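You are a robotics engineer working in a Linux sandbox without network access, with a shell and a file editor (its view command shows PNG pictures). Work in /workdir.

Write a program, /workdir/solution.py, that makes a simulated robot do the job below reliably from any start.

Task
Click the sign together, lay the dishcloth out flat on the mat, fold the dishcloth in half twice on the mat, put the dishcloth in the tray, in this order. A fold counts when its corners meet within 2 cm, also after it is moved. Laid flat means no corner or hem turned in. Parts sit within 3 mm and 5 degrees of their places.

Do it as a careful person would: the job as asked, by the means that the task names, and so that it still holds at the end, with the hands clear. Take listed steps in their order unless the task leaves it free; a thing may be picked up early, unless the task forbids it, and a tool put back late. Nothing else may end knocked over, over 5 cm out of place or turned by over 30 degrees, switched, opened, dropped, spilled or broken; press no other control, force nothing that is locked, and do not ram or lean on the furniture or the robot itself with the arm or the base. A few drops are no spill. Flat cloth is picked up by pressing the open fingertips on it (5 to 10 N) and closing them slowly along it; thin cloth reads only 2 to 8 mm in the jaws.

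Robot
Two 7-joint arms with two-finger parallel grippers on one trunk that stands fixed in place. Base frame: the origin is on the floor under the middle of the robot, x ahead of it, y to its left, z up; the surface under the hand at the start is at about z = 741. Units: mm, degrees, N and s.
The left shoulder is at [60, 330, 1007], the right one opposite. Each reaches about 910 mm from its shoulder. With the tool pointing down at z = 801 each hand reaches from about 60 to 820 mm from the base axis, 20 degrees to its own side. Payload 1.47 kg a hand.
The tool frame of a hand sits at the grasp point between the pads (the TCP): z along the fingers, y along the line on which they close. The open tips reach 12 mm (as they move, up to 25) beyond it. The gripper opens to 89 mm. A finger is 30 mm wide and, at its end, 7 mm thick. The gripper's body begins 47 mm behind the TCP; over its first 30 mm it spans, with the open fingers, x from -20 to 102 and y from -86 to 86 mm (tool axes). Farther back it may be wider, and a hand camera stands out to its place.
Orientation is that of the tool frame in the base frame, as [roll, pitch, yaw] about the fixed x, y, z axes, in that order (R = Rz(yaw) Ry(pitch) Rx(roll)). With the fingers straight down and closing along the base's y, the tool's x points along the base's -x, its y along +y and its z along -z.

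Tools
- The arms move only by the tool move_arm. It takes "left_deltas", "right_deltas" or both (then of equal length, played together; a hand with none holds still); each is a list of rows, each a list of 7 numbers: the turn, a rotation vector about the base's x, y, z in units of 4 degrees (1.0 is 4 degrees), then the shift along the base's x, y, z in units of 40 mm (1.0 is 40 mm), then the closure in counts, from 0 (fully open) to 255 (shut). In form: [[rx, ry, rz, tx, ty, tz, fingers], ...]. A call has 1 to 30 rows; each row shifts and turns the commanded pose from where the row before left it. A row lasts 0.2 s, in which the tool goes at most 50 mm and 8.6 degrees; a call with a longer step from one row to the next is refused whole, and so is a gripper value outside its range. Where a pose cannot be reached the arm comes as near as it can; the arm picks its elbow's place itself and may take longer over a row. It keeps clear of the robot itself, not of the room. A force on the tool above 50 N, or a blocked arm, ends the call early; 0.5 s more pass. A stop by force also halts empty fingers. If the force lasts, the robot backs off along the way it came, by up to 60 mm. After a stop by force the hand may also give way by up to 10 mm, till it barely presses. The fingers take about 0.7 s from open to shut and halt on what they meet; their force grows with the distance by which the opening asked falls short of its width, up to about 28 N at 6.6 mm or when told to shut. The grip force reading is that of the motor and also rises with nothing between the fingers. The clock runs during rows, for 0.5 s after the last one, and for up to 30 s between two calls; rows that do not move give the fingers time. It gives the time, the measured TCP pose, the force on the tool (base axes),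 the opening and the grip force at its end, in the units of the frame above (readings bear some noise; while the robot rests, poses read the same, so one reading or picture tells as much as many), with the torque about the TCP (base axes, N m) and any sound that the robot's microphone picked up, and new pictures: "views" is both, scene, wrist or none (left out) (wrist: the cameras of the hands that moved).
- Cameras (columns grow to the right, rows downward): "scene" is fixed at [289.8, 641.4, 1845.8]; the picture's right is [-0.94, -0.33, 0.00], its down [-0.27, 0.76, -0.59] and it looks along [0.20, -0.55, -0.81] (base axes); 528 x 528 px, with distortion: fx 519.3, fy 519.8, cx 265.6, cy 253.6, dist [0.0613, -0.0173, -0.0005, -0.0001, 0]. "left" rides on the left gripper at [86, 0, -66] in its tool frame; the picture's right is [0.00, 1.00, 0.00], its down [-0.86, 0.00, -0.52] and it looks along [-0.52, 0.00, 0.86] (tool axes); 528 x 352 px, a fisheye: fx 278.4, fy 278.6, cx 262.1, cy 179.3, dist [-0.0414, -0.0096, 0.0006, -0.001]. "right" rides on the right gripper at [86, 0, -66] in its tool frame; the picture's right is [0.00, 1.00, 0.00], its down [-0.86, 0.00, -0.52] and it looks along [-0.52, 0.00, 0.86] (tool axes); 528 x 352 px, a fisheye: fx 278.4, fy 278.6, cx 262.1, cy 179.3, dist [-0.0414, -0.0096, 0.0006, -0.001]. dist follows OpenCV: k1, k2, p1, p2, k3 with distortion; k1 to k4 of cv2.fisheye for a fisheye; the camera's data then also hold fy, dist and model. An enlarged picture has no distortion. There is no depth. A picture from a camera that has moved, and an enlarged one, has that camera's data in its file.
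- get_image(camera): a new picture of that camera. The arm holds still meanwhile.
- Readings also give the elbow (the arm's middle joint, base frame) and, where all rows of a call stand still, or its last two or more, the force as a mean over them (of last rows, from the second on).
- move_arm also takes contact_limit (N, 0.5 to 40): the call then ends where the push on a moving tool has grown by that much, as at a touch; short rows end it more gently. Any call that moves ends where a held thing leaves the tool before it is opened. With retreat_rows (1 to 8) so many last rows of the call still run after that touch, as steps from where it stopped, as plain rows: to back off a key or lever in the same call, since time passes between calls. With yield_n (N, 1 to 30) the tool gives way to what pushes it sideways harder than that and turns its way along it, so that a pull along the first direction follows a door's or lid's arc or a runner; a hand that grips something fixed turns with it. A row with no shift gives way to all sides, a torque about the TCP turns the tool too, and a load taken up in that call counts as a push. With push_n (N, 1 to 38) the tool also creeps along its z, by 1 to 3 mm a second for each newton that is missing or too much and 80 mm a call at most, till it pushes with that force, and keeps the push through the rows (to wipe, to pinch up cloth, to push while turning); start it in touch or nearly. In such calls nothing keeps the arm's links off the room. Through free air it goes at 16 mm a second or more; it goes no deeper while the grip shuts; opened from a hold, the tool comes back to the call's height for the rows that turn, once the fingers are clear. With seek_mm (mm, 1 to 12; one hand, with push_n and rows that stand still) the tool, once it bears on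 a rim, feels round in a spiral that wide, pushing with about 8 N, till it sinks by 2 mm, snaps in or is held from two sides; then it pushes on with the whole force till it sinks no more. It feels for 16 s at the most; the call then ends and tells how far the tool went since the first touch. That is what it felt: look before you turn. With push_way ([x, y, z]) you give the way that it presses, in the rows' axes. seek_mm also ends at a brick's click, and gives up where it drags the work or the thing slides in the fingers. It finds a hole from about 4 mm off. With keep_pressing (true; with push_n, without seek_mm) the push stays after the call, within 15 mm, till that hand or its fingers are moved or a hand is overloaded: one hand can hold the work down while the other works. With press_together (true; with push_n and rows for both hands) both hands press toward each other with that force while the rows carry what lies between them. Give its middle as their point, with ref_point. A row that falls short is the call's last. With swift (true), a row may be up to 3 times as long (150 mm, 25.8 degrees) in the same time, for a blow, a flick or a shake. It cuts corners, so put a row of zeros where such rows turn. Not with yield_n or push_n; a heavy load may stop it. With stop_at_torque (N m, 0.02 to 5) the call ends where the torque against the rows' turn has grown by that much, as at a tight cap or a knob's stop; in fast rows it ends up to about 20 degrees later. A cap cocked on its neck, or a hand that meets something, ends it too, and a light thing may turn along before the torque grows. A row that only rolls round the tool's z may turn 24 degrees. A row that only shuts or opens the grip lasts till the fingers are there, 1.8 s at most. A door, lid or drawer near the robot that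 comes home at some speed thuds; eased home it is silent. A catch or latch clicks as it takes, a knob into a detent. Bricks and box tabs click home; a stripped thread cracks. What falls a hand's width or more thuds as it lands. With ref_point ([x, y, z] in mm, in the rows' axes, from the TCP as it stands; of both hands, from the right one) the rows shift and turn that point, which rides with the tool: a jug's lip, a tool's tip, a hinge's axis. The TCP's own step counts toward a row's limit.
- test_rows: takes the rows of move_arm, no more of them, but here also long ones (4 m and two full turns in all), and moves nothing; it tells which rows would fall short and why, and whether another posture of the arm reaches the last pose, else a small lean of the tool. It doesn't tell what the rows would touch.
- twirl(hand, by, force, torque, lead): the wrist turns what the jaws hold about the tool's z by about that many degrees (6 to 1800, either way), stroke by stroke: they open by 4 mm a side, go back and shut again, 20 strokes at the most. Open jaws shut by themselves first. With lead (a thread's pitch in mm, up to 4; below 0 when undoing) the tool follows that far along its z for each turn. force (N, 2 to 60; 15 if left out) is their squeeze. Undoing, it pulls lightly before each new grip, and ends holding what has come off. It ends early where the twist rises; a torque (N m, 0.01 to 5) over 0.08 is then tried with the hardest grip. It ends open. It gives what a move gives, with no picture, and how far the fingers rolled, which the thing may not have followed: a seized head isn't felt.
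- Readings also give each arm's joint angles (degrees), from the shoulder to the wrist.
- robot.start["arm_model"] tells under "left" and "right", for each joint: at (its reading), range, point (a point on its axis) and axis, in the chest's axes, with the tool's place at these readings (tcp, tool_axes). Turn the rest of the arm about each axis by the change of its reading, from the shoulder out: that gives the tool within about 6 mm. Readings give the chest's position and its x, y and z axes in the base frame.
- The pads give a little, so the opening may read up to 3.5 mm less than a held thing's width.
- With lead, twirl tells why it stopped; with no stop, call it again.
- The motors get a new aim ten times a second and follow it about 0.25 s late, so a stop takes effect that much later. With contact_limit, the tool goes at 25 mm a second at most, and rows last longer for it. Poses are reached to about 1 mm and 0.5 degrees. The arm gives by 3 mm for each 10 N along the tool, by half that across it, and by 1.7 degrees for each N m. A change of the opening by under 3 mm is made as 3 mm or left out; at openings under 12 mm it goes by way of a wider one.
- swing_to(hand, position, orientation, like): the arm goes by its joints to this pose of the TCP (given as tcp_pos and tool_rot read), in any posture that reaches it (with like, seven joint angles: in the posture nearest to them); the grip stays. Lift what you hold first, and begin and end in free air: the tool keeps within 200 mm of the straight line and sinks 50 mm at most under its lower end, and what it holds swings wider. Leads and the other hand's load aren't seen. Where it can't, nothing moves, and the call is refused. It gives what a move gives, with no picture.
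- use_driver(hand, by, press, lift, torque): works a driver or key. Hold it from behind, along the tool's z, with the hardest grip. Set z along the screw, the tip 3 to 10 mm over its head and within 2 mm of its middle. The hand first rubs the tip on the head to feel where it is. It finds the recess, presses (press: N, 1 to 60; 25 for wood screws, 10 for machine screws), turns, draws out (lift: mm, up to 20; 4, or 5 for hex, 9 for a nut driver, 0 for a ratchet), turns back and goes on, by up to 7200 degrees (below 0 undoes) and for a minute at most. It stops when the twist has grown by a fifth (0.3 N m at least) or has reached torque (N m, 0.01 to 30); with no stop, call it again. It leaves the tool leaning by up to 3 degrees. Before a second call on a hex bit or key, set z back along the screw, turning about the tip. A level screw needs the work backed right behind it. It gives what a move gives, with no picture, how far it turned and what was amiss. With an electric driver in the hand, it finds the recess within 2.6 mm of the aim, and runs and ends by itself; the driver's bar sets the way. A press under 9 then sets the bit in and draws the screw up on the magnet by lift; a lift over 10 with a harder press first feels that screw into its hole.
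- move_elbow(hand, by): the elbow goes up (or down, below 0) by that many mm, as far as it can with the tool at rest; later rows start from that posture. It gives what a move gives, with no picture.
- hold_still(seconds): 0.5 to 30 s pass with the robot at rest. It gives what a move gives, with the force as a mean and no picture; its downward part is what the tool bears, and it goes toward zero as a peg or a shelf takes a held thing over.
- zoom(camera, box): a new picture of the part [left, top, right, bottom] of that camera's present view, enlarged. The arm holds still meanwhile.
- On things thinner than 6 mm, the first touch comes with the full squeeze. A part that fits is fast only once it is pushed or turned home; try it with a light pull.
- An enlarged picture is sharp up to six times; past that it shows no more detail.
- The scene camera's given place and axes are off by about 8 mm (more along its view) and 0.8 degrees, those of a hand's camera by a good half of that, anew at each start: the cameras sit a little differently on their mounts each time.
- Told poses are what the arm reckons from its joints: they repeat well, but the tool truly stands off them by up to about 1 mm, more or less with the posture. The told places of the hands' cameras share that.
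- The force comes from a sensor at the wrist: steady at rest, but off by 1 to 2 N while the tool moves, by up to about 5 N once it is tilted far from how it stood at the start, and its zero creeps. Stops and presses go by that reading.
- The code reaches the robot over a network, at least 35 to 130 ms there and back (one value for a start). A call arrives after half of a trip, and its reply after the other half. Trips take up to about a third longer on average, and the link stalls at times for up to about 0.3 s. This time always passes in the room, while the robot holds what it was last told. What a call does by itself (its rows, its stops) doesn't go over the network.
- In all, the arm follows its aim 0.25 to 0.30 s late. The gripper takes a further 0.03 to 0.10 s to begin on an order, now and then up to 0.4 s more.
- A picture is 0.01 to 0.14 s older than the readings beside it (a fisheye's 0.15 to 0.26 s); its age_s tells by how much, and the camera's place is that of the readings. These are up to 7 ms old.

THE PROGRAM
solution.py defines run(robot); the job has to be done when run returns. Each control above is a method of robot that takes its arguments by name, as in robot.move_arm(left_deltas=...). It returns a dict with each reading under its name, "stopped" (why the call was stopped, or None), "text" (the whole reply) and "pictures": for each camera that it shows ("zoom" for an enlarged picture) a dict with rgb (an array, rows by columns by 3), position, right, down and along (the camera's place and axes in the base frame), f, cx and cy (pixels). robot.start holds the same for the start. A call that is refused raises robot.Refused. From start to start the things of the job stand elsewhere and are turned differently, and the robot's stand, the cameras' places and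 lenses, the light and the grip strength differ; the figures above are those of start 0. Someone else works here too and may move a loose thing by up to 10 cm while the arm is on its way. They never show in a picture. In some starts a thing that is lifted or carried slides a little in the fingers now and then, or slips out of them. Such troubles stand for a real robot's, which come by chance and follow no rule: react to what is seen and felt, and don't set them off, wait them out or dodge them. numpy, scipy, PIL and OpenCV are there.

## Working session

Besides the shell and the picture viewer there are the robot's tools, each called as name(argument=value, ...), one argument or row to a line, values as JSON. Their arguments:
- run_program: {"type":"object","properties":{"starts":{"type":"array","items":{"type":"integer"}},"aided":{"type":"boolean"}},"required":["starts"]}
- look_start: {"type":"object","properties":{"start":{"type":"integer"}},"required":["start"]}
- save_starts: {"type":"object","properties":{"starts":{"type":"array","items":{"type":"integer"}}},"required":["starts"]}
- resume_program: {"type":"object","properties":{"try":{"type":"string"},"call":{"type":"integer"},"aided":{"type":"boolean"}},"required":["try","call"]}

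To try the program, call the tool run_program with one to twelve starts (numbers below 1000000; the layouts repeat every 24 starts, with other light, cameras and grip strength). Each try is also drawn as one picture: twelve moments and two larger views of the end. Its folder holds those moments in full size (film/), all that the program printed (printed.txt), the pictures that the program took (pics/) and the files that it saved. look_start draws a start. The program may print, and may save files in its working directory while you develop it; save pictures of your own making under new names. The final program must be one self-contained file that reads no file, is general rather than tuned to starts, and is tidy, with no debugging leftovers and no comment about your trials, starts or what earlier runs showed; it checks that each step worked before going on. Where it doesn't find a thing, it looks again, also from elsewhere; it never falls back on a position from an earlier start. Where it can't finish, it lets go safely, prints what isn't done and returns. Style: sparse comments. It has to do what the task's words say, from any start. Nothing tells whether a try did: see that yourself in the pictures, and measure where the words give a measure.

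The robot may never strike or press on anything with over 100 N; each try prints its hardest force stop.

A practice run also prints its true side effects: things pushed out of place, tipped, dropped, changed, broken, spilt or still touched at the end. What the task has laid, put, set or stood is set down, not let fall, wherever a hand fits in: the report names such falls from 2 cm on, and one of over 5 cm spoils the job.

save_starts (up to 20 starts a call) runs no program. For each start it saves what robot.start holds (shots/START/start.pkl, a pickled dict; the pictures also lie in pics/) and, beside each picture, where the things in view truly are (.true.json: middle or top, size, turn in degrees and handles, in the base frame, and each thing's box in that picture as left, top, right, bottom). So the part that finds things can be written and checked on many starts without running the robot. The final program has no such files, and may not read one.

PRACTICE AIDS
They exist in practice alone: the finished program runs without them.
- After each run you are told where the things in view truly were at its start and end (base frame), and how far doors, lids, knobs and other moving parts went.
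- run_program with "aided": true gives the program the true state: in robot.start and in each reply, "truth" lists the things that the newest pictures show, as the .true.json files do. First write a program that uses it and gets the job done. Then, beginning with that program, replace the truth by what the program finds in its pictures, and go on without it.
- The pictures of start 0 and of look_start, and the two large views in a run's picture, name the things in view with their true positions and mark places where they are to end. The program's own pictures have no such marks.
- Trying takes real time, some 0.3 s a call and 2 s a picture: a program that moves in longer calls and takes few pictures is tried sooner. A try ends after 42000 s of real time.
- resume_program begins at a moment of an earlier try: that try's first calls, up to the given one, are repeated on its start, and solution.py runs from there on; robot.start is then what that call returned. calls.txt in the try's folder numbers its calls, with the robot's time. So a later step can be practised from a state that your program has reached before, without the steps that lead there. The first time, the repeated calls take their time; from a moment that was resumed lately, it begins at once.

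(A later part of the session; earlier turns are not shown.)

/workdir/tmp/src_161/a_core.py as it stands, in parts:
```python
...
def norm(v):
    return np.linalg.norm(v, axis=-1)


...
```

```bash
cd /workdir && sed -i 's/d1=17/d1=11/' src/dbg.py && ./fin.sh && cp solution.py tmp/final_165.py && diff tmp/final_161.py solution.py; python3 tmp/c5.py 164 | cut -c1-260 | head -60
```

```text
76 d111 [2.3,2.3] [1,-1][5,-5] r p2 sc 8/6 4/3 O [8,-2,15] drag 2 Q [[2,3,0],[5,9,7]] 14 > [[1,-1,-2],[1,3,0],[-3,4,7]] 11 T [[1,-2,-4],[0,-1,2],[-7,-6,7]] 14 m0.95
77 d111 [3.1,2.4] [0,-6][5,-7] r p0 sc 7/6 3/3 O [7,-7,14] drag 3 Q [[1,-2,2],[10,7,8]] 18 > [[0,-5,-1],[1,-2,2],[1,2,7]] 11 T [[-2,-4,-7],[-1,-6,-4],[-9,-8,-6]] 13 m0.91
78 d111 [2.4,2.4] [0,-5][5,-7] l p0 sc 8/7 4/4 O [10,1,12] drag 26 Q [[4,4,0],[10,4,11]] 18 > [[1,-5,-2],[3,4,0],[4,-1,9]] 12 T [[-1,-4,-6],[5,0,2],[2,-4,4]] 11 m0.90
79 d111 [2.4,2.4] [-3,-1][5,-6] r p24 sc 9/6 3/3 O [5,-3,18] drag 2 Q [[0,6,1],[8,13,11]] 22 > [[-1,-1,-1],[1,7,1],[-1,8,10]] 14 T [[-3,-3,-6],[4,-1,1],[-1,-4,3]] 10 m0.91
80 d111 [2.4,4.8] [-1,-6][5,-8] r p0 sc 8/6 4/4 O [6,-7,16] drag 7 Q [[0,0,2],[8,8,10]] 20 > [[0,-6,-1],[0,0,2],[1,2,9]] 13 T [[-2,-4,-8],[0,-5,-1],[-1,-5,6]] 14 m0.89
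82 d111 [2.4,2.4] [-1,-6][4,-7] r p0 sc 10/10 10/8 O [7,-1,18] drag 10 Q [[-5,9,1],[-5,10,5]] 17 > [[-1,-5,-1],[-5,10,1],[-11,4,5]] 15 T [[-4,-8,-10],[-14,5,9],[-41,-14,-7]] 44 m0.94
83 d111 [2.5,2.8] [0,-3][5,-7] l p0 sc 8/6 3/3 O [8,-8,19] drag 32 Q [[4,6,4],[9,-5,19]] 22 > [[1,-2,-2],[5,6,2],[7,1,9]] 13 T [[-2,-3,-6],[5,1,1],[3,-8,10]] 17 m0.85
85 d111 [4.4,2.3] [-2,-6][4,-6] r p17 sc 8/6 4/4 O [10,-3,16] drag 1 Q [[3,3,2],[13,13,7]] 25 > [[-2,-5,-1],[2,4,1],[1,6,7]] 14 T [[-4,-7,-3],[-1,2,3],[-3,5,10]] 18 m0.88
89 d111 [5.3,2.5] [-1,-3][4,-7] l p1 sc 9/7 4/4 O [7,2,13] drag 27 Q [[1,5,1],[7,4,11]] 16 > [[-1,-3,-1],[2,5,1],[3,1,10]] 12 T [[-1,-2,-4],[3,0,1],[1,-1,1]] 7 m0.86
91 d111 [2.3,2.3] [48,-30][4,-9] l p52 sc 7/6 3/3 O [8,-5,14] drag 29 Q [[6,4,1],[9,-3,13]] 35 > [[36,-4,0],[7,3,1],[9,-3,9]] 36 T [[30,-1,-5],[8,-4,-1],[3,-8,0]] 30 m0.97
94 d111 [2.3,2.3] [-1,-5][4,-7] r p0 sc 8/6 6/3 O [14,-2,13] drag 2 Q [[7,4,2],[12,2,5]] 16 > [[0,-5,-1],[7,3,2],[4,-2,4]] 11 T [[-2,-3,-6],[7,-3,-3],[2,-4,-3]] 9 m0.87
95 d111 [2.5,2.5] [-1,-7][5,-7] r p3 sc 8/6 4/4 O [9,-6,16] drag 5 Q [[4,2,2],[10,8,10]] 20 > [[-1,-7,-1],[4,1,2],[3,2,9]] 14 T [[-2,-4,-7],[5,1,1],[-2,-4,2]] 12 m0.86
```

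```bash
cd /workdir && cp solution.py tmp/final_165.py; diff tmp/final_161.py solution.py
```

```text
2371c2371
<     end = goal - along * (END_BITE + 17) + Z * (16 + tip(0))
---
>     end = goal - along * (END_BITE + 11) + Z * (16 + tip(0))
```

run_program(
  starts=[217,218,219,220,221,222,223,224,225,226,227,228],
)

```text
start 217: the program ran to its end; ended at 942 s after 591 calls; force stops 0; side effects: none; picture: runs/165_start217/film.png
truly, at the start (base frame, mm): card frame middle [697.0, -111.0, 769.0], turned 155.0 degrees; offer card middle [720.0, 269.0, 778.0], turned -76.0 degrees; header clip middle [720.0, 394.0, 755.0], turned -136.0 degrees; sign post middle [685.0, 221.0, 750.0], turned -93.0 degrees; sign post middle [765.0, 160.0, 749.0], turned -97.0 degrees; dishcloth middle [477.0, 346.0, 741.0], its own corners [[274.0, 496.0, 736.0], [271.0, 214.0, 738.0], [672.0, 204.0, 741.0], [676.0, 479.0, 741.0]], 100% lying open; mat top [490.0, 0.0, 741.0], turned -90.0 degrees; show tray top [533.0, -393.0, 744.0], turned -91.0 degrees; tray middle [533.0, -393.0, 771.0], turned -91.0 degrees; sign foot middle [715.0, 100.0, 752.0], turned -90.0 degrees
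truly, at the end (base frame, mm): card frame middle [715.0, 99.0, 842.0], turned 90.0 degrees; offer card middle [714.0, 100.0, 860.0], turned -90.0 degrees; header clip middle [714.0, 99.0, 895.0], turned 90.0 degrees; sign post middle [715.0, 67.0, 790.0], turned -155.0 degrees; sign post middle [715.0, 131.0, 790.0], turned 159.0 degrees; dishcloth middle [474.0, -372.0, 751.0], its own corners [[546.0, -286.0, 758.0], [536.0, -281.0, 766.0], [538.0, -280.0, 764.0], [539.0, -283.0, 758.0]], 26% lying open; mat top [490.0, 0.0, 741.0], turned -90.0 degrees; show tray top [533.0, -393.0, 744.0], turned -91.0 degrees; tray middle [533.0, -393.0, 771.0], turned -91.0 degrees
Done.

start 218: the program ran to its end; ended at 941 s after 596 calls; force stops 0; side effects: none; picture: runs/165_start218/film.png
truly, at the start (base frame, mm): card frame middle [746.0, -218.0, 768.0], turned 42.0 degrees; offer card middle [724.0, 163.0, 778.0], turned -62.0 degrees; header clip middle [749.0, 254.0, 755.0], turned -138.0 degrees; sign post middle [621.0, 190.0, 749.0], turned 124.0 degrees; sign post middle [667.0, -189.0, 749.0], turned -68.0 degrees; dishcloth middle [449.0, 237.0, 739.0], its own corners [[273.0, 397.0, 711.0], [276.0, 119.0, 690.0], [634.0, 90.0, 742.0], [655.0, 361.0, 741.0]], 95% lying open; mat top [490.0, -100.0, 741.0], turned -90.0 degrees; show tray top [610.0, -449.0, 744.0], turned -94.0 degrees; tray middle [610.0, -449.0, 771.0], turned -94.0 degrees; sign foot middle [715.0, 0.0, 752.0], turned -90.0 degrees; card block middle [723.0, 162.0, 750.0], turned -62.0 degrees
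truly, at the end (base frame, mm): card frame middle [715.0, 0.0, 842.0], turned 90.0 degrees; offer card middle [715.0, -1.0, 860.0], turned -89.0 degrees; header clip middle [715.0, -1.0, 895.0], turned 91.0 degrees; sign post middle [715.0, -32.0, 790.0], turned -15.0 degrees; sign post middle [715.0, 32.0, 790.0], turned -89.0 degrees; dishcloth middle [539.0, -431.0, 751.0], its own corners [[594.0, -342.0, 768.0], [589.0, -335.0, 765.0], [596.0, -336.0, 764.0], [598.0, -337.0, 759.0]], 26% lying open; mat top [490.0, -100.0, 741.0], turned -90.0 degrees; show tray top [610.0, -449.0, 744.0], turned -94.0 degrees; tray middle [610.0, -449.0, 771.0], turned -94.0 degrees
Done.

start 219: the program ran to its end; ended at 903 s after 583 calls; force stops 0; side effects: none; picture: runs/165_start219/film.png
truly, at the start (base frame, mm): card frame middle [620.0, -316.0, 769.0], turned -156.0 degrees; offer card middle [679.0, 106.0, 778.0], turned -88.0 degrees; header clip middle [637.0, 122.0, 755.0], turned -90.0 degrees; sign post middle [657.0, -143.0, 749.0], turned 165.0 degrees; sign post middle [663.0, -226.0, 749.0], turned -94.0 degrees; dishcloth middle [408.0, 213.0, 740.0], its own corners [[218.0, 345.0, 702.0], [217.0, 64.0, 725.0], [614.0, 87.0, 741.0], [593.0, 368.0, 741.0]], 100% lying open; mat top [440.0, -150.0, 741.0], turned -90.0 degrees; show tray top [544.0, -545.0, 744.0], turned -101.0 degrees; sign foot middle [665.0, -50.0, 752.0], turned -90.0 degrees; tray middle [544.0, -545.0, 771.0], turned -101.0 degrees; leaflet middle [838.0, -18.0, 873.0], turned -98.0 degrees; card block middle [677.0, 106.0, 750.0], turned -88.0 degrees
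truly, at the end (base frame, mm): card frame middle [665.0, -52.0, 842.0], turned -90.0 degrees; offer card middle [664.0, -51.0, 860.0], turned -90.0 degrees; header clip middle [664.0, -53.0, 895.0], turned 90.0 degrees; sign post middle [665.0, -19.0, 790.0], turned -148.0 degrees; sign post middle [665.0, -83.0, 790.0], turned -150.0 degrees; dishcloth middle [472.0, -515.0, 751.0], its own corners [[535.0, -432.0, 772.0], [531.0, -427.0, 769.0], [534.0, -426.0, 768.0], [538.0, -430.0, 761.0]], 25% lying open; mat top [440.0, -150.0, 741.0], turned -90.0 degrees; show tray top [544.0, -545.0, 744.0], turned -101.0 degrees; tray middle [544.0, -545.0, 771.0], turned -101.0 degrees
Done.

start 220: the program ran to its end; ended at 1046 s after 641 calls; force stops 0; side effects: none; picture: runs/165_start220/film.png
truly, at the start (base frame, mm): card frame middle [619.0, -209.0, 769.0], turned 18.0 degrees; offer card middle [644.0, 78.0, 778.0], turned -92.0 degrees; header clip middle [706.0, 148.0, 755.0], turned 96.0 degrees; sign post middle [659.0, -328.0, 749.0], turned 115.0 degrees; sign post middle [742.0, -320.0, 749.0], turned -153.0 degrees; dishcloth middle [402.0, 270.0, 739.0], its own corners [[249.0, 472.0, 741.0], [223.0, 204.0, 671.0], [547.0, 77.0, 742.0], [631.0, 345.0, 741.0]], 100% lying open; mat top [440.0, -150.0, 741.0], turned -90.0 degrees; show tray top [490.0, -585.0, 744.0], turned -92.0 degrees; tray middle [490.0, -585.0, 771.0], turned -92.0 degrees; sign foot middle [665.0, -50.0, 752.0], turned -90.0 degrees
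truly, at the end (base frame, mm): card frame middle [665.0, -50.0, 842.0], turned 90.0 degrees; offer card middle [665.0, -49.0, 860.0], turned -90.0 degrees; header clip middle [664.0, -50.0, 895.0], turned 90.0 degrees; sign post middle [665.0, -18.0, 790.0], turned 84.0 degrees; sign post middle [665.0, -82.0, 790.0], turned 109.0 degrees; dishcloth middle [449.0, -570.0, 750.0], its own corners [[531.0, -489.0, 751.0], [518.0, -477.0, 756.0], [517.0, -480.0, 750.0], [520.0, -481.0, 748.0]], 26% lying open; mat top [440.0, -150.0, 741.0], turned -90.0 degrees; show tray top [490.0, -585.0, 744.0], turned -92.0 degrees; tray middle [490.0, -585.0, 771.0], turned -92.0 degrees
Trying again: the right arm was stopped: stopped (right hand): the held thing left the tool; the commanded pose is now the measured one.
Trying again: the post slipped out of the fingers.
Trying again: the right arm was stopped: stopped (right hand): the held thing left the tool; the commanded pose is now the measured one.
Trying again: the post slipped out of the fingers.
Trying again: the right arm was stopped: stopped (right hand): the held thing left the tool; the commanded pose is now the measured one.
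Trying again: the post slipped out of the fingers.
Trying again: not all layers of the cloth were taken.
Done.

start 221: the program ran to its end; ended at 883 s after 543 calls; force stops 0; side effects: none; picture: runs/165_start221/film.png
truly, at the start (base frame, mm): card frame middle [683.0, -55.0, 768.0], turned -178.0 degrees; offer card middle [697.0, 162.0, 778.0], turned -103.0 degrees; header clip middle [634.0, 251.0, 755.0], turned 95.0 degrees; sign post middle [738.0, -223.0, 749.0], turned 125.0 degrees; sign post middle [677.0, -166.0, 749.0], turned -86.0 degrees; dishcloth middle [400.0, 307.0, 739.0], its own corners [[221.0, 406.0, 675.0], [227.0, 132.0, 738.0], [622.0, 213.0, 741.0], [561.0, 488.0, 741.0]], 100% lying open; mat top [440.0, -50.0, 741.0], turned -90.0 degrees; show tray top [524.0, -487.0, 744.0], turned -81.0 degrees; card block middle [696.0, 162.0, 750.0], turned -103.0 degrees; sign foot middle [665.0, 50.0, 752.0], turned -90.0 degrees; tray middle [524.0, -487.0, 771.0], turned -81.0 degrees
truly, at the end (base frame, mm): card frame middle [665.0, 50.0, 842.0], turned -90.0 degrees; offer card middle [664.0, 51.0, 860.0], turned -90.0 degrees; header clip middle [663.0, 51.0, 895.0], turned 90.0 degrees; sign post middle [665.0, 18.0, 790.0], turned -169.0 degrees; sign post middle [665.0, 82.0, 790.0], turned -140.0 degrees; dishcloth middle [525.0, -472.0, 750.0], its own corners [[577.0, -371.0, 763.0], [571.0, -370.0, 760.0], [575.0, -369.0, 759.0], [578.0, -372.0, 753.0]], 26% lying open; mat top [440.0, -50.0, 741.0], turned -90.0 degrees; show tray top [524.0, -487.0, 744.0], turned -81.0 degrees; tray middle [524.0, -487.0, 771.0], turned -81.0 degrees
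Done.

start 222: the program ran to its end; ended at 965 s after 578 calls; force stops 0; side effects: none; picture: runs/165_start222/film.png
truly, at the start (base frame, mm): card frame middle [730.0, -184.0, 768.0], turned 11.0 degrees; offer card middle [705.0, 273.0, 778.0], turned -88.0 degrees; header clip middle [632.0, 271.0, 755.0], turned 58.0 degrees; sign post middle [732.0, 163.0, 749.0], turned -108.0 degrees; sign post middle [698.0, 32.0, 749.0], turned -12.0 degrees; dishcloth middle [421.0, 375.0, 740.0], its own corners [[241.0, 553.0, 741.0], [213.0, 275.0, 709.0], [593.0, 205.0, 742.0], [638.0, 483.0, 741.0]], 100% lying open; mat top [440.0, 50.0, 741.0], turned -90.0 degrees; show tray top [476.0, -394.0, 744.0], turned -90.0 degrees; sign foot middle [665.0, 150.0, 752.0], turned -90.0 degrees; card block middle [703.0, 273.0, 750.0], turned -88.0 degrees
truly, at the end (base frame, mm): card frame middle [665.0, 151.0, 842.0], turned 90.0 degrees; offer card middle [665.0, 151.0, 860.0], turned -90.0 degrees; header clip middle [665.0, 152.0, 895.0], turned -90.0 degrees; sign post middle [665.0, 118.0, 790.0], turned 161.0 degrees; sign post middle [665.0, 182.0, 790.0], turned -177.0 degrees; dishcloth middle [446.0, -378.0, 750.0], its own corners [[514.0, -291.0, 756.0], [500.0, -282.0, 765.0], [505.0, -280.0, 765.0], [507.0, -284.0, 758.0]], 26% lying open; mat top [440.0, 50.0, 741.0], turned -90.0 degrees; show tray top [476.0, -394.0, 744.0], turned -90.0 degrees; tray middle [476.0, -394.0, 771.0], turned -90.0 degrees
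Trying again: the right arm was stopped: stopped (right hand): the held thing left the tool; the commanded pose is now the measured one.
Trying again: the frame slipped out of the fingers.
Done.

start 223: the program ran to its end; ended at 906 s after 558 calls; force stops 0; side effects: none; picture: runs/165_start223/film.png
truly, at the start (base frame, mm): card frame middle [712.0, -244.0, 768.0], turned 175.0 degrees; offer card middle [581.0, 219.0, 778.0], turned -60.0 degrees; header clip middle [592.0, 334.0, 755.0], turned -137.0 degrees; sign post middle [651.0, -147.0, 749.0], turned -98.0 degrees; sign post middle [597.0, -94.0, 749.0], turned 95.0 degrees; dishcloth middle [361.0, 337.0, 739.0], its own corners [[212.0, 542.0, 741.0], [173.0, 276.0, 679.0], [502.0, 141.0, 742.0], [592.0, 407.0, 741.0]], 100% lying open; mat top [390.0, -50.0, 741.0], turned -90.0 degrees; show tray top [499.0, -434.0, 744.0], turned -95.0 degrees; card block middle [579.0, 218.0, 750.0], turned -60.0 degrees; sign foot middle [615.0, 50.0, 752.0], turned -90.0 degrees; tray middle [499.0, -434.0, 771.0], turned -95.0 degrees
truly, at the end (base frame, mm): card frame middle [614.0, 50.0, 842.0], turned -90.0 degrees; offer card middle [615.0, 50.0, 860.0], turned -90.0 degrees; header clip middle [616.0, 50.0, 895.0], turned 89.0 degrees; sign post middle [615.0, 81.0, 790.0], turned -151.0 degrees; sign post middle [615.0, 17.0, 790.0], turned -138.0 degrees; dishcloth middle [429.0, -415.0, 750.0], its own corners [[494.0, -324.0, 766.0], [485.0, -321.0, 763.0], [490.0, -321.0, 762.0], [493.0, -324.0, 757.0]], 26% lying open; mat top [390.0, -50.0, 741.0], turned -90.0 degrees; show tray top [499.0, -434.0, 744.0], turned -95.0 degrees; tray middle [499.0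, -434.0, 771.0], turned -95.0 degrees
Trying again: the post meets something above its seat.
Done.

start 224: the program ran to its end; ended at 919 s after 569 calls; force stops 0; side effects: none; picture: runs/165_start224/film.png
truly, at the start (base frame, mm): card frame middle [684.0, -127.0, 768.0], turned -114.0 degrees; offer card middle [679.0, 257.0, 778.0], turned -88.0 degrees; header clip middle [702.0, 403.0, 755.0], turned 6.0 degrees; sign post middle [610.0, 261.0, 749.0], turned -27.0 degrees; sign post middle [803.0, -183.0, 749.0], turned 130.0 degrees; dishcloth middle [409.0, 314.0, 740.0], its own corners [[273.0, 526.0, 741.0], [222.0, 265.0, 677.0], [545.0, 121.0, 742.0], [633.0, 347.0, 741.0]], 97% lying open; mat top [440.0, 0.0, 741.0], turned -90.0 degrees; show tray top [522.0, -421.0, 744.0], turned -87.0 degrees; tray middle [522.0, -421.0, 771.0], turned -87.0 degrees; card block middle [677.0, 256.0, 750.0], turned -88.0 degrees; sign foot middle [665.0, 100.0, 752.0], turned -90.0 degrees
truly, at the end (base frame, mm): card frame middle [665.0, 99.0, 842.0], turned -90.0 degrees; offer card middle [664.0, 99.0, 860.0], turned -90.0 degrees; header clip middle [664.0, 98.0, 895.0], turned -90.0 degrees; sign post middle [665.0, 67.0, 790.0], turned 157.0 degrees; sign post middle [665.0, 131.0, 790.0], turned -129.0 degrees; dishcloth middle [473.0, -408.0, 750.0], its own corners [[540.0, -315.0, 762.0], [532.0, -311.0, 756.0], [536.0, -312.0, 754.0], [539.0, -316.0, 746.0]], 26% lying open; mat top [440.0, 0.0, 741.0], turned -90.0 degrees; show tray top [522.0, -421.0, 744.0], turned -87.0 degrees; tray middle [522.0, -421.0, 771.0], turned -87.0 degrees
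Done.

start 225: the program ran to its end; ended at 1149 s after 679 calls; force stops 0; side effects: none; picture: runs/165_start225/film.png
truly, at the start (base frame, mm): card frame middle [617.0, -348.0, 769.0], turned 26.0 degrees; offer card middle [626.0, 85.0, 778.0], turned -78.0 degrees; header clip middle [719.0, 137.0, 755.0], turned -104.0 degrees; sign post middle [661.0, -264.0, 749.0], turned -124.0 degrees; sign post middle [740.0, -372.0, 749.0], turned -28.0 degrees; dishcloth middle [470.0, 277.0, 741.0], its own corners [[259.0, 416.0, 741.0], [270.0, 134.0, 741.0], [672.0, 145.0, 741.0], [661.0, 426.0, 741.0]], 100% lying open; mat top [440.0, -150.0, 741.0], turned -90.0 degrees; show tray top [560.0, -562.0, 744.0], turned -90.0 degrees; tray middle [560.0, -562.0, 771.0], turned -90.0 degrees; card block middle [625.0, 85.0, 750.0], turned -78.0 degrees; sign foot middle [665.0, -50.0, 752.0], turned -90.0 degrees
truly, at the end (base frame, mm): card frame middle [664.0, -50.0, 842.0], turned 91.0 degrees; offer card middle [664.0, -50.0, 860.0], turned -89.0 degrees; header clip middle [663.0, -48.0, 895.0], turned 91.0 degrees; sign post middle [664.0, -18.0, 790.0], turned -80.0 degrees; sign post middle [664.0, -82.0, 790.0], turned -128.0 degrees; dishcloth middle [492.0, -549.0, 750.0], its own corners [[553.0, -456.0, 764.0], [548.0, -455.0, 757.0], [554.0, -453.0, 756.0], [557.0, -456.0, 752.0]], 26% lying open; mat top [440.0, -150.0, 741.0], turned -90.0 degrees; show tray top [560.0, -562.0, 744.0], turned -90.0 degrees; tray middle [560.0, -562.0, 771.0], turned -90.0 degrees
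Trying again: the right arm was stopped: stopped (right hand): the held thing left the tool; the commanded pose is now the measured one.
Trying again: the post slipped out of the fingers.
Done.

start 226: the program ran to its end; ended at 920 s after 556 calls; force stops 0; side effects: none; picture: runs/165_start226/film.png
truly, at the start (base frame, mm): card frame middle [700.0, -240.0, 768.0], turned -79.0 degrees; offer card middle [743.0, 163.0, 778.0], turned -100.0 degrees; header clip middle [721.0, 269.0, 755.0], turned -3.0 degrees; sign post middle [676.0, -98.0, 750.0], turned -19.0 degrees; sign post middle [767.0, -70.0, 749.0], turned 109.0 degrees; dishcloth middle [460.0, 312.0, 740.0], its own corners [[267.0, 431.0, 698.0], [274.0, 153.0, 736.0], [673.0, 198.0, 741.0], [637.0, 477.0, 741.0]], 100% lying open; mat top [490.0, -50.0, 741.0], turned -90.0 degrees; show tray top [592.0, -472.0, 744.0], turned -91.0 degrees; tray middle [592.0, -472.0, 771.0], turned -91.0 degrees; card block middle [741.0, 163.0, 750.0], turned -100.0 degrees; sign foot middle [715.0, 50.0, 752.0], turned -90.0 degrees
truly, at the end (base frame, mm): card frame middle [715.0, 50.0, 842.0], turned 90.0 degrees; offer card middle [715.0, 50.0, 860.0], turned -90.0 degrees; header clip middle [713.0, 50.0, 895.0], turned -90.0 degrees; sign post middle [715.0, 82.0, 790.0], turned -137.0 degrees; sign post middle [715.0, 18.0, 790.0], turned -139.0 degrees; dishcloth middle [519.0, -461.0, 750.0], its own corners [[578.0, -368.0, 758.0], [575.0, -363.0, 758.0], [582.0, -363.0, 756.0], [585.0, -366.0, 750.0]], 27% lying open; mat top [490.0, -50.0, 741.0], turned -90.0 degrees; show tray top [592.0, -472.0, 744.0], turned -91.0 degrees; tray middle [592.0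, -472.0, 771.0], turned -91.0 degrees
Done.

start 227: the program ran to its end; ended at 816 s after 495 calls; force stops 0; side effects: none; picture: runs/165_start227/film.png
truly, at the start (base frame, mm): card frame middle [715.0, -44.0, 768.0], turned 104.0 degrees; offer card middle [625.0, 317.0, 778.0], turned -119.0 degrees; header clip middle [758.0, 407.0, 755.0], turned -20.0 degrees; sign post middle [694.0, -169.0, 749.0], turned -71.0 degrees; sign post middle [615.0, 53.0, 750.0], turned -17.0 degrees; dishcloth middle [400.0, 460.0, 739.0], its own corners [[233.0, 651.0, 740.0], [225.0, 379.0, 673.0], [556.0, 276.0, 742.0], [623.0, 549.0, 741.0]], 99% lying open; mat top [440.0, 50.0, 741.0], turned -90.0 degrees; show tray top [565.0, -367.0, 744.0], turned -94.0 degrees; card block middle [623.0, 318.0, 750.0], turned -119.0 degrees; tray middle [565.0, -367.0, 771.0], turned -94.0 degrees; sign foot middle [665.0, 150.0, 752.0], turned -90.0 degrees
truly, at the end (base frame, mm): card frame middle [665.0, 150.0, 842.0], turned 90.0 degrees; offer card middle [666.0, 150.0, 860.0], turned 90.0 degrees; header clip middle [666.0, 150.0, 895.0], turned 90.0 degrees; sign post middle [665.0, 182.0, 790.0], turned -131.0 degrees; sign post middle [665.0, 118.0, 790.0], turned -156.0 degrees; dishcloth middle [492.0, -349.0, 750.0], its own corners [[549.0, -255.0, 765.0], [546.0, -254.0, 765.0], [548.0, -255.0, 763.0], [549.0, -256.0, 759.0]], 26% lying open; mat top [440.0, 50.0, 741.0], turned -90.0 degrees; show tray top [565.0, -367.0, 744.0], turned -94.0 degrees; tray middle [565.0, -367.0, 771.0], turned -94.0 degrees
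Done.

start 228: the program ran to its end; ended at 953 s after 596 calls; force stops 0; side effects: none; picture: runs/165_start228/film.png
truly, at the start (base frame, mm): card frame middle [670.0, -179.0, 768.0], turned 164.0 degrees; offer card middle [667.0, 197.0, 778.0], turned -78.0 degrees; header clip middle [578.0, 326.0, 755.0], turned 92.0 degrees; sign post middle [657.0, -271.0, 749.0], turned -3.0 degrees; sign post middle [686.0, -101.0, 749.0], turned -130.0 degrees; dishcloth middle [389.0, 295.0, 738.0], its own corners [[229.0, 465.0, 707.0], [228.0, 188.0, 672.0], [565.0, 133.0, 742.0], [595.0, 389.0, 745.0]], 91% lying open; mat top [440.0, -50.0, 741.0], turned -90.0 degrees; show tray top [509.0, -455.0, 744.0], turned -94.0 degrees; tray middle [509.0, -455.0, 771.0], turned -94.0 degrees; card block middle [665.0, 196.0, 750.0], turned -78.0 degrees; sign foot middle [665.0, 50.0, 752.0], turned -90.0 degrees
truly, at the end (base frame, mm): card frame middle [668.0, 49.0, 842.0], turned -86.0 degrees; offer card middle [669.0, 49.0, 860.0], turned -86.0 degrees; header clip middle [669.0, 49.0, 895.0], turned 94.0 degrees; sign post middle [666.0, 81.0, 790.0], turned -133.0 degrees; sign post middle [670.0, 17.0, 790.0], turned 154.0 degrees; dishcloth middle [440.0, -437.0, 750.0], its own corners [[511.0, -347.0, 760.0], [506.0, -345.0, 759.0], [510.0, -345.0, 757.0], [511.0, -348.0, 751.0]], 26% lying open; mat top [440.0, -50.0, 741.0], turned -90.0 degrees; show tray top [509.0, -455.0, 744.0], turned -94.0 degrees; tray middle [509.0, -455.0, 771.0], turned -94.0 degrees
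Trying again: the right hand did not arrive: stopped in row 3 (right hand): the held thing left the tool; the commanded pose is now the measured one.
Trying again: the post slipped out of the fingers.
Done.
```

```bash
cd /workdir && cat > tmp/sp.py <<'E'
import sys,glob,re,json,numpy as np
for d in sorted(glob.glob('/workdir/runs/%s_start*'%sys.argv[1])):
    print(d, sorted(__import__('os').listdir(d))[:12]); break
E
python3 tmp/sp.py 165; python3 - <<'E'
import numpy as np
C={217:[[546.0, -286.0, 758.0], [536.0, -281.0, 766.0], [538.0, -280.0, 764.0], [539.0, -283.0, 758.0]],
218:[[594.0, -342.0, 768.0], [589.0, -335.0, 765.0], [596.0, -336.0, 764.0], [598.0, -337.0, 759.0]],
219:[[535.0, -432.0, 772.0], [531.0, -427.0, 769.0], [534.0, -426.0, 768.0], [538.0, -430.0, 761.0]],
220:[[531.0, -489.0, 751.0], [518.0, -477.0, 756.0], [517.0, -480.0, 750.0], [520.0, -481.0, 748.0]],
221:[[577.0, -371.0, 763.0], [571.0, -370.0, 760.0], [575.0, -369.0, 759.0], [578.0, -372.0, 753.0]],
222:[[514.0, -291.0, 756.0], [500.0, -282.0, 765.0], [505.0, -280.0, 765.0], [507.0, -284.0, 758.0]],
223:[[494.0, -324.0, 766.0], [485.0, -321.0, 763.0], [490.0, -321.0, 762.0], [493.0, -324.0, 757.0]],
224:[[540.0, -315.0, 762.0], [532.0, -311.0, 756.0], [536.0, -312.0, 754.0], [539.0, -316.0, 746.0]],
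225:[[553.0, -456.0, 764.0], [548.0, -455.0, 757.0], [554.0, -453.0, 756.0], [557.0, -456.0, 752.0]],
226:[[578.0, -368.0, 758.0], [575.0, -363.0, 758.0], [582.0, -363.0, 756.0], [585.0, -366.0, 750.0]],
227:[[549.0, -255.0, 765.0], [546.0, -254.0, 765.0], [548.0, -255.0, 763.0], [549.0, -256.0, 759.0]],
228:[[511.0, -347.0, 760.0], [506.0, -345.0, 759.0], [510.0, -345.0, 757.0], [511.0, -348.0, 751.0]]}
for k,c in C.items():
    c=np.array(c); print(k, round(max(np.linalg.norm(a-b) for a in c for b in c),1), end='; ')
E
cd tmp; rm -f a.png; python3 rect.py 165; cat rect.py | head -40
```

```text
/workdir/runs/165_start217 ['calls.txt', 'film', 'film.png', 'pics', 'printed.txt', 'solution.py']
217 13.7; 218 11.0; 219 11.6; 220 18.4; 221 10.1; 222 18.9; 223 10.4; 224 16.1; 225 12.6; 226 13.2; 227 7.0; 228 9.9; from lib import *
import sys
run=sys.argv[1]; ims=[]
for d in sorted(glob.glob('/workdir/runs/%s_start*'%run)):
    fs=sorted(glob.glob(d+'/pics/*right.png'))[-2:]
    best=None
    for f in fs:
        v=picview(f,np.zeros(6)); c=shades(v); m=largest(cv2.morphologyEx(np.uint8(c[...,0]>0.3),cv2.MORPH_CLOSE,np.ones((25,25)))&(np.abs(np.indices(v.size).T[...,0]-264)<130)&(np.indices(v.size).T[...,1]<250))
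        px=np.argwhere(m)[:,::-1].mean(0); s=norm(px-v.middle)
        if best is None or s<best[0]: best=s,v,v.onto(np.argwhere(m)[:,::-1],752)
    _,v,P=best; c=P.mean(0); S=2.5
    xs,ys=np.meshgrid(c[0]+100-np.arange(200*S)/S,c[1]+135-np.arange(100*S)/S,indexing='ij')
    im=cv2.remap(v.rgb,np.float32(v.project(np.dstack([xs,ys,xs*0+755]))),None,cv2.INTER_CUBIC).clip(0,255).astype(np.uint8).copy()
    cv2.line(im,(10,485),(10+int(20*S),485),(0,0,255),3); cv2.putText(im,d[-3:],(5,20),0,.7,(255,0,255),2); ims.append(im)
save('a.png',ims,6,1500)
```

View /workdir/tmp/a.png

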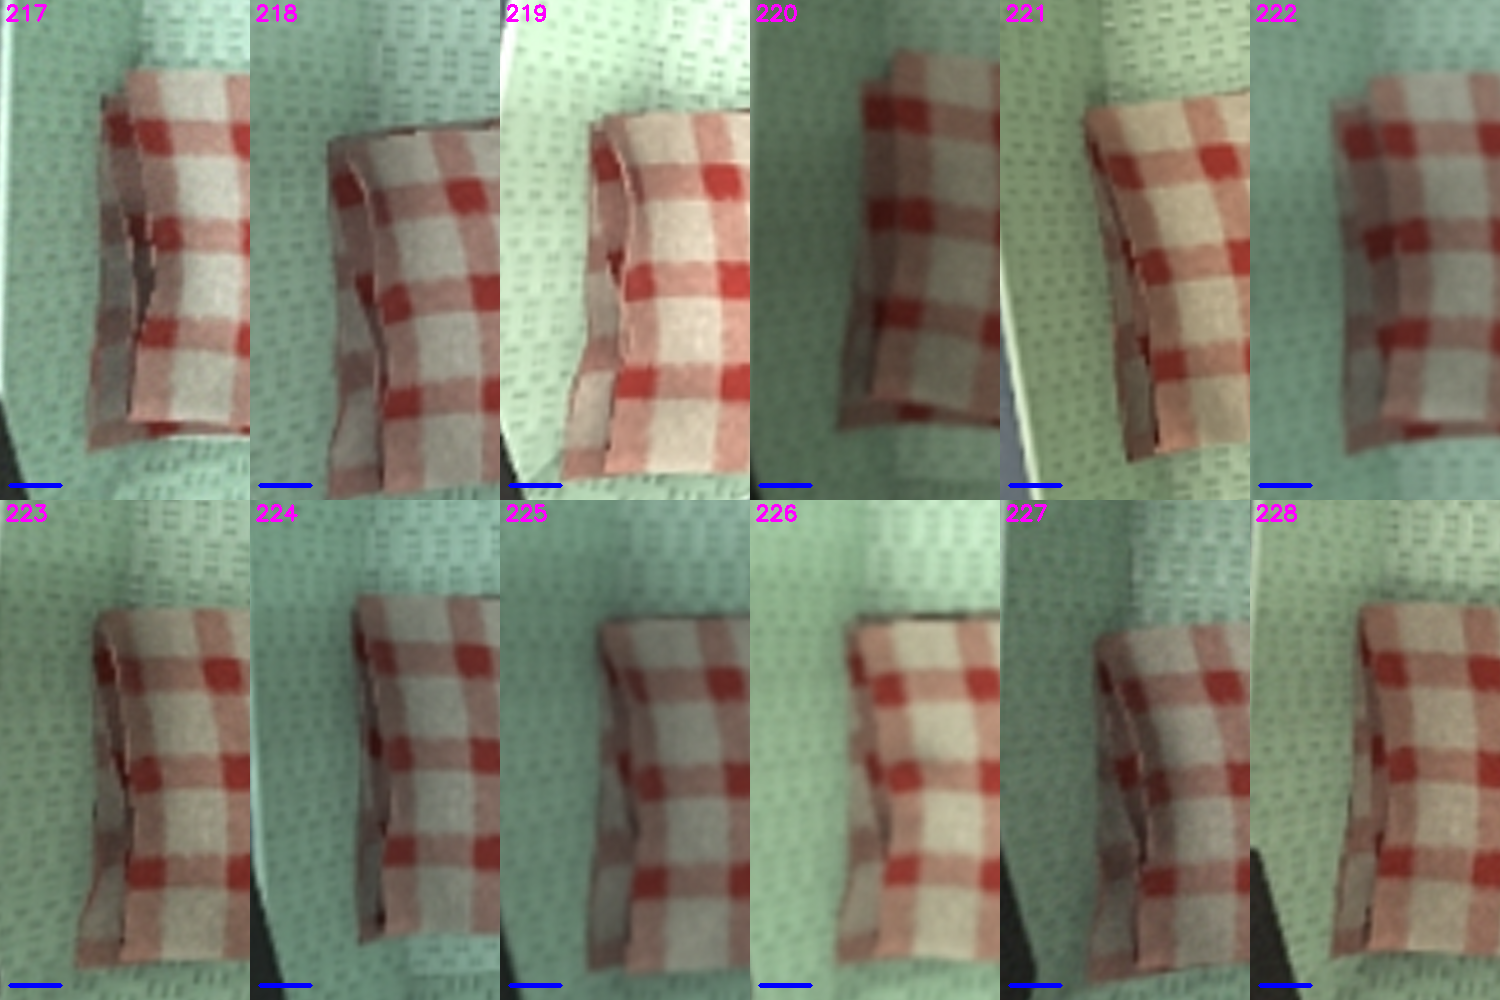

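```bash
cd /workdir; rm -rf tmp/src_165; cp -r src tmp/src_165
```

```text
(no output)
```

```bash
cd /workdir && cat dev/e69.py; cat tmp/c5.py | head -30; cat tmp/rect2.py
```

```text
def run(robot):
    global QUIET; c=CFG; QUIET=True
    rig=recall(robot); keep(rig); rig.left_to_do=collections.defaultdict(int,{"putting the cloth in the tray":0})
    line=[l for l in open('/workdir/dev/cfgs.txt') if l.startswith(('%d '%rig.layout,'* '))][0].split(' ',1)[1].strip(); dbg2('CFG',line)
    c.update(eval('dict(%s)'%line))
    try: do_cloth(rig)
    except (Failed,Hopeless) as why: print('FAILED',why); peek(rig,'end')
import sys,glob,numpy as np
for r in sys.argv[1:]:
  for d in sorted(glob.glob('/workdir/runs/%s_start*'%r)):
    try: L=[l.split()[1:] for l in open(d+'/log.txt')]
    except OSError: continue
    g=lambda k,n=None:[w for w in L if w and w[0]==k and (n is None or len(w)==n)]
    def t(f):
        try: return f()
        except (IndexError,ValueError,SyntaxError): return '-'
    F=lambda a:str(a).replace(' ','')
    lay=lambda k:[w for w in g(k,3) if w[2][0]=='y'][-1]
    Q=[w for w in g('quarter') if 'SPREAD' in w]; T=[w for w in g('tray') if 'SPREAD' in w]
    print(d.split('start')[-1],t(lambda:g('CFG')[0][1].replace('=','')),t(lambda:''.join(g('pinch')[-1][1:])),t(lambda:''.join([w for w in g('strip') if 'yaw' in w][-1][-2:])),t(lambda:g('far')[-1][1][0]),'p'+t(lambda:g('top')[-1][1]),'sc',' '.join('%.0f/%.0f'%(float(w[1]),float(w[2])) for w in g('scoop')),
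      'O',t(lambda:F(eval(lay('open')[1])[2])),'drag',t(lambda:int(lay('brushed')[2][1:])-int(lay('open')[2][1:])),'Q',t(lambda:F(eval(Q[0][-3])[1:])),t(lambda:Q[0][-1]),'>',t(lambda:Q[-1][-3]),t(lambda:Q[-1][-1]),'T',t(lambda:T[-1][-3]),t(lambda:T[-1][-1]),t(lambda:T[-1][1]))
from lib import *
import sys
run=sys.argv[1]; which=[int(k) for k in sys.argv[2].split(',')]; ims=[]
for k in which:
  for d in sorted(glob.glob('/workdir/runs/%s_start*'%run)):
    f=sorted(glob.glob(d+'/pics/*zoom.png'))[k]
    v=picview(f,np.zeros(6)); r,g,b=np.log(cv2.GaussianBlur(v.rgb,(0,0),1)+4).transpose(2,0,1); red=(r-g)>np.percentile(r-g,10)+0.4
    m=largest(cv2.morphologyEx(np.uint8(red),cv2.MORPH_CLOSE,np.ones((75,75))))
    P=v.onto(np.argwhere(m)[:,::-1],752); c=P.mean(0); S=2.0
    (_,_,a)=cv2.minAreaRect(np.float32(P[::7,:2])); a=wrap(a,90); A=turn(Z,a)
    us,vs=np.meshgrid(95-np.arange(190*S)/S,125-np.arange(64*S)/S,indexing='ij')
    Q=np.dstack([us,vs,us*0])@A.T+at(c,755 if k==-1 else 748)
    im=cv2.remap(v.rgb,np.float32(v.project(Q)),None,cv2.INTER_CUBIC).clip(0,255); im=(255*(im/255)**.75).astype(np.uint8).copy()
    cv2.line(im,(5,372),(5+int(20*S),372),(0,0,255),3); cv2.putText(im,d.split('start')[-1],(5,20),0,.7,(255,0,255),2); ims.append(im)
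save('a.png',ims,12,1536)
```

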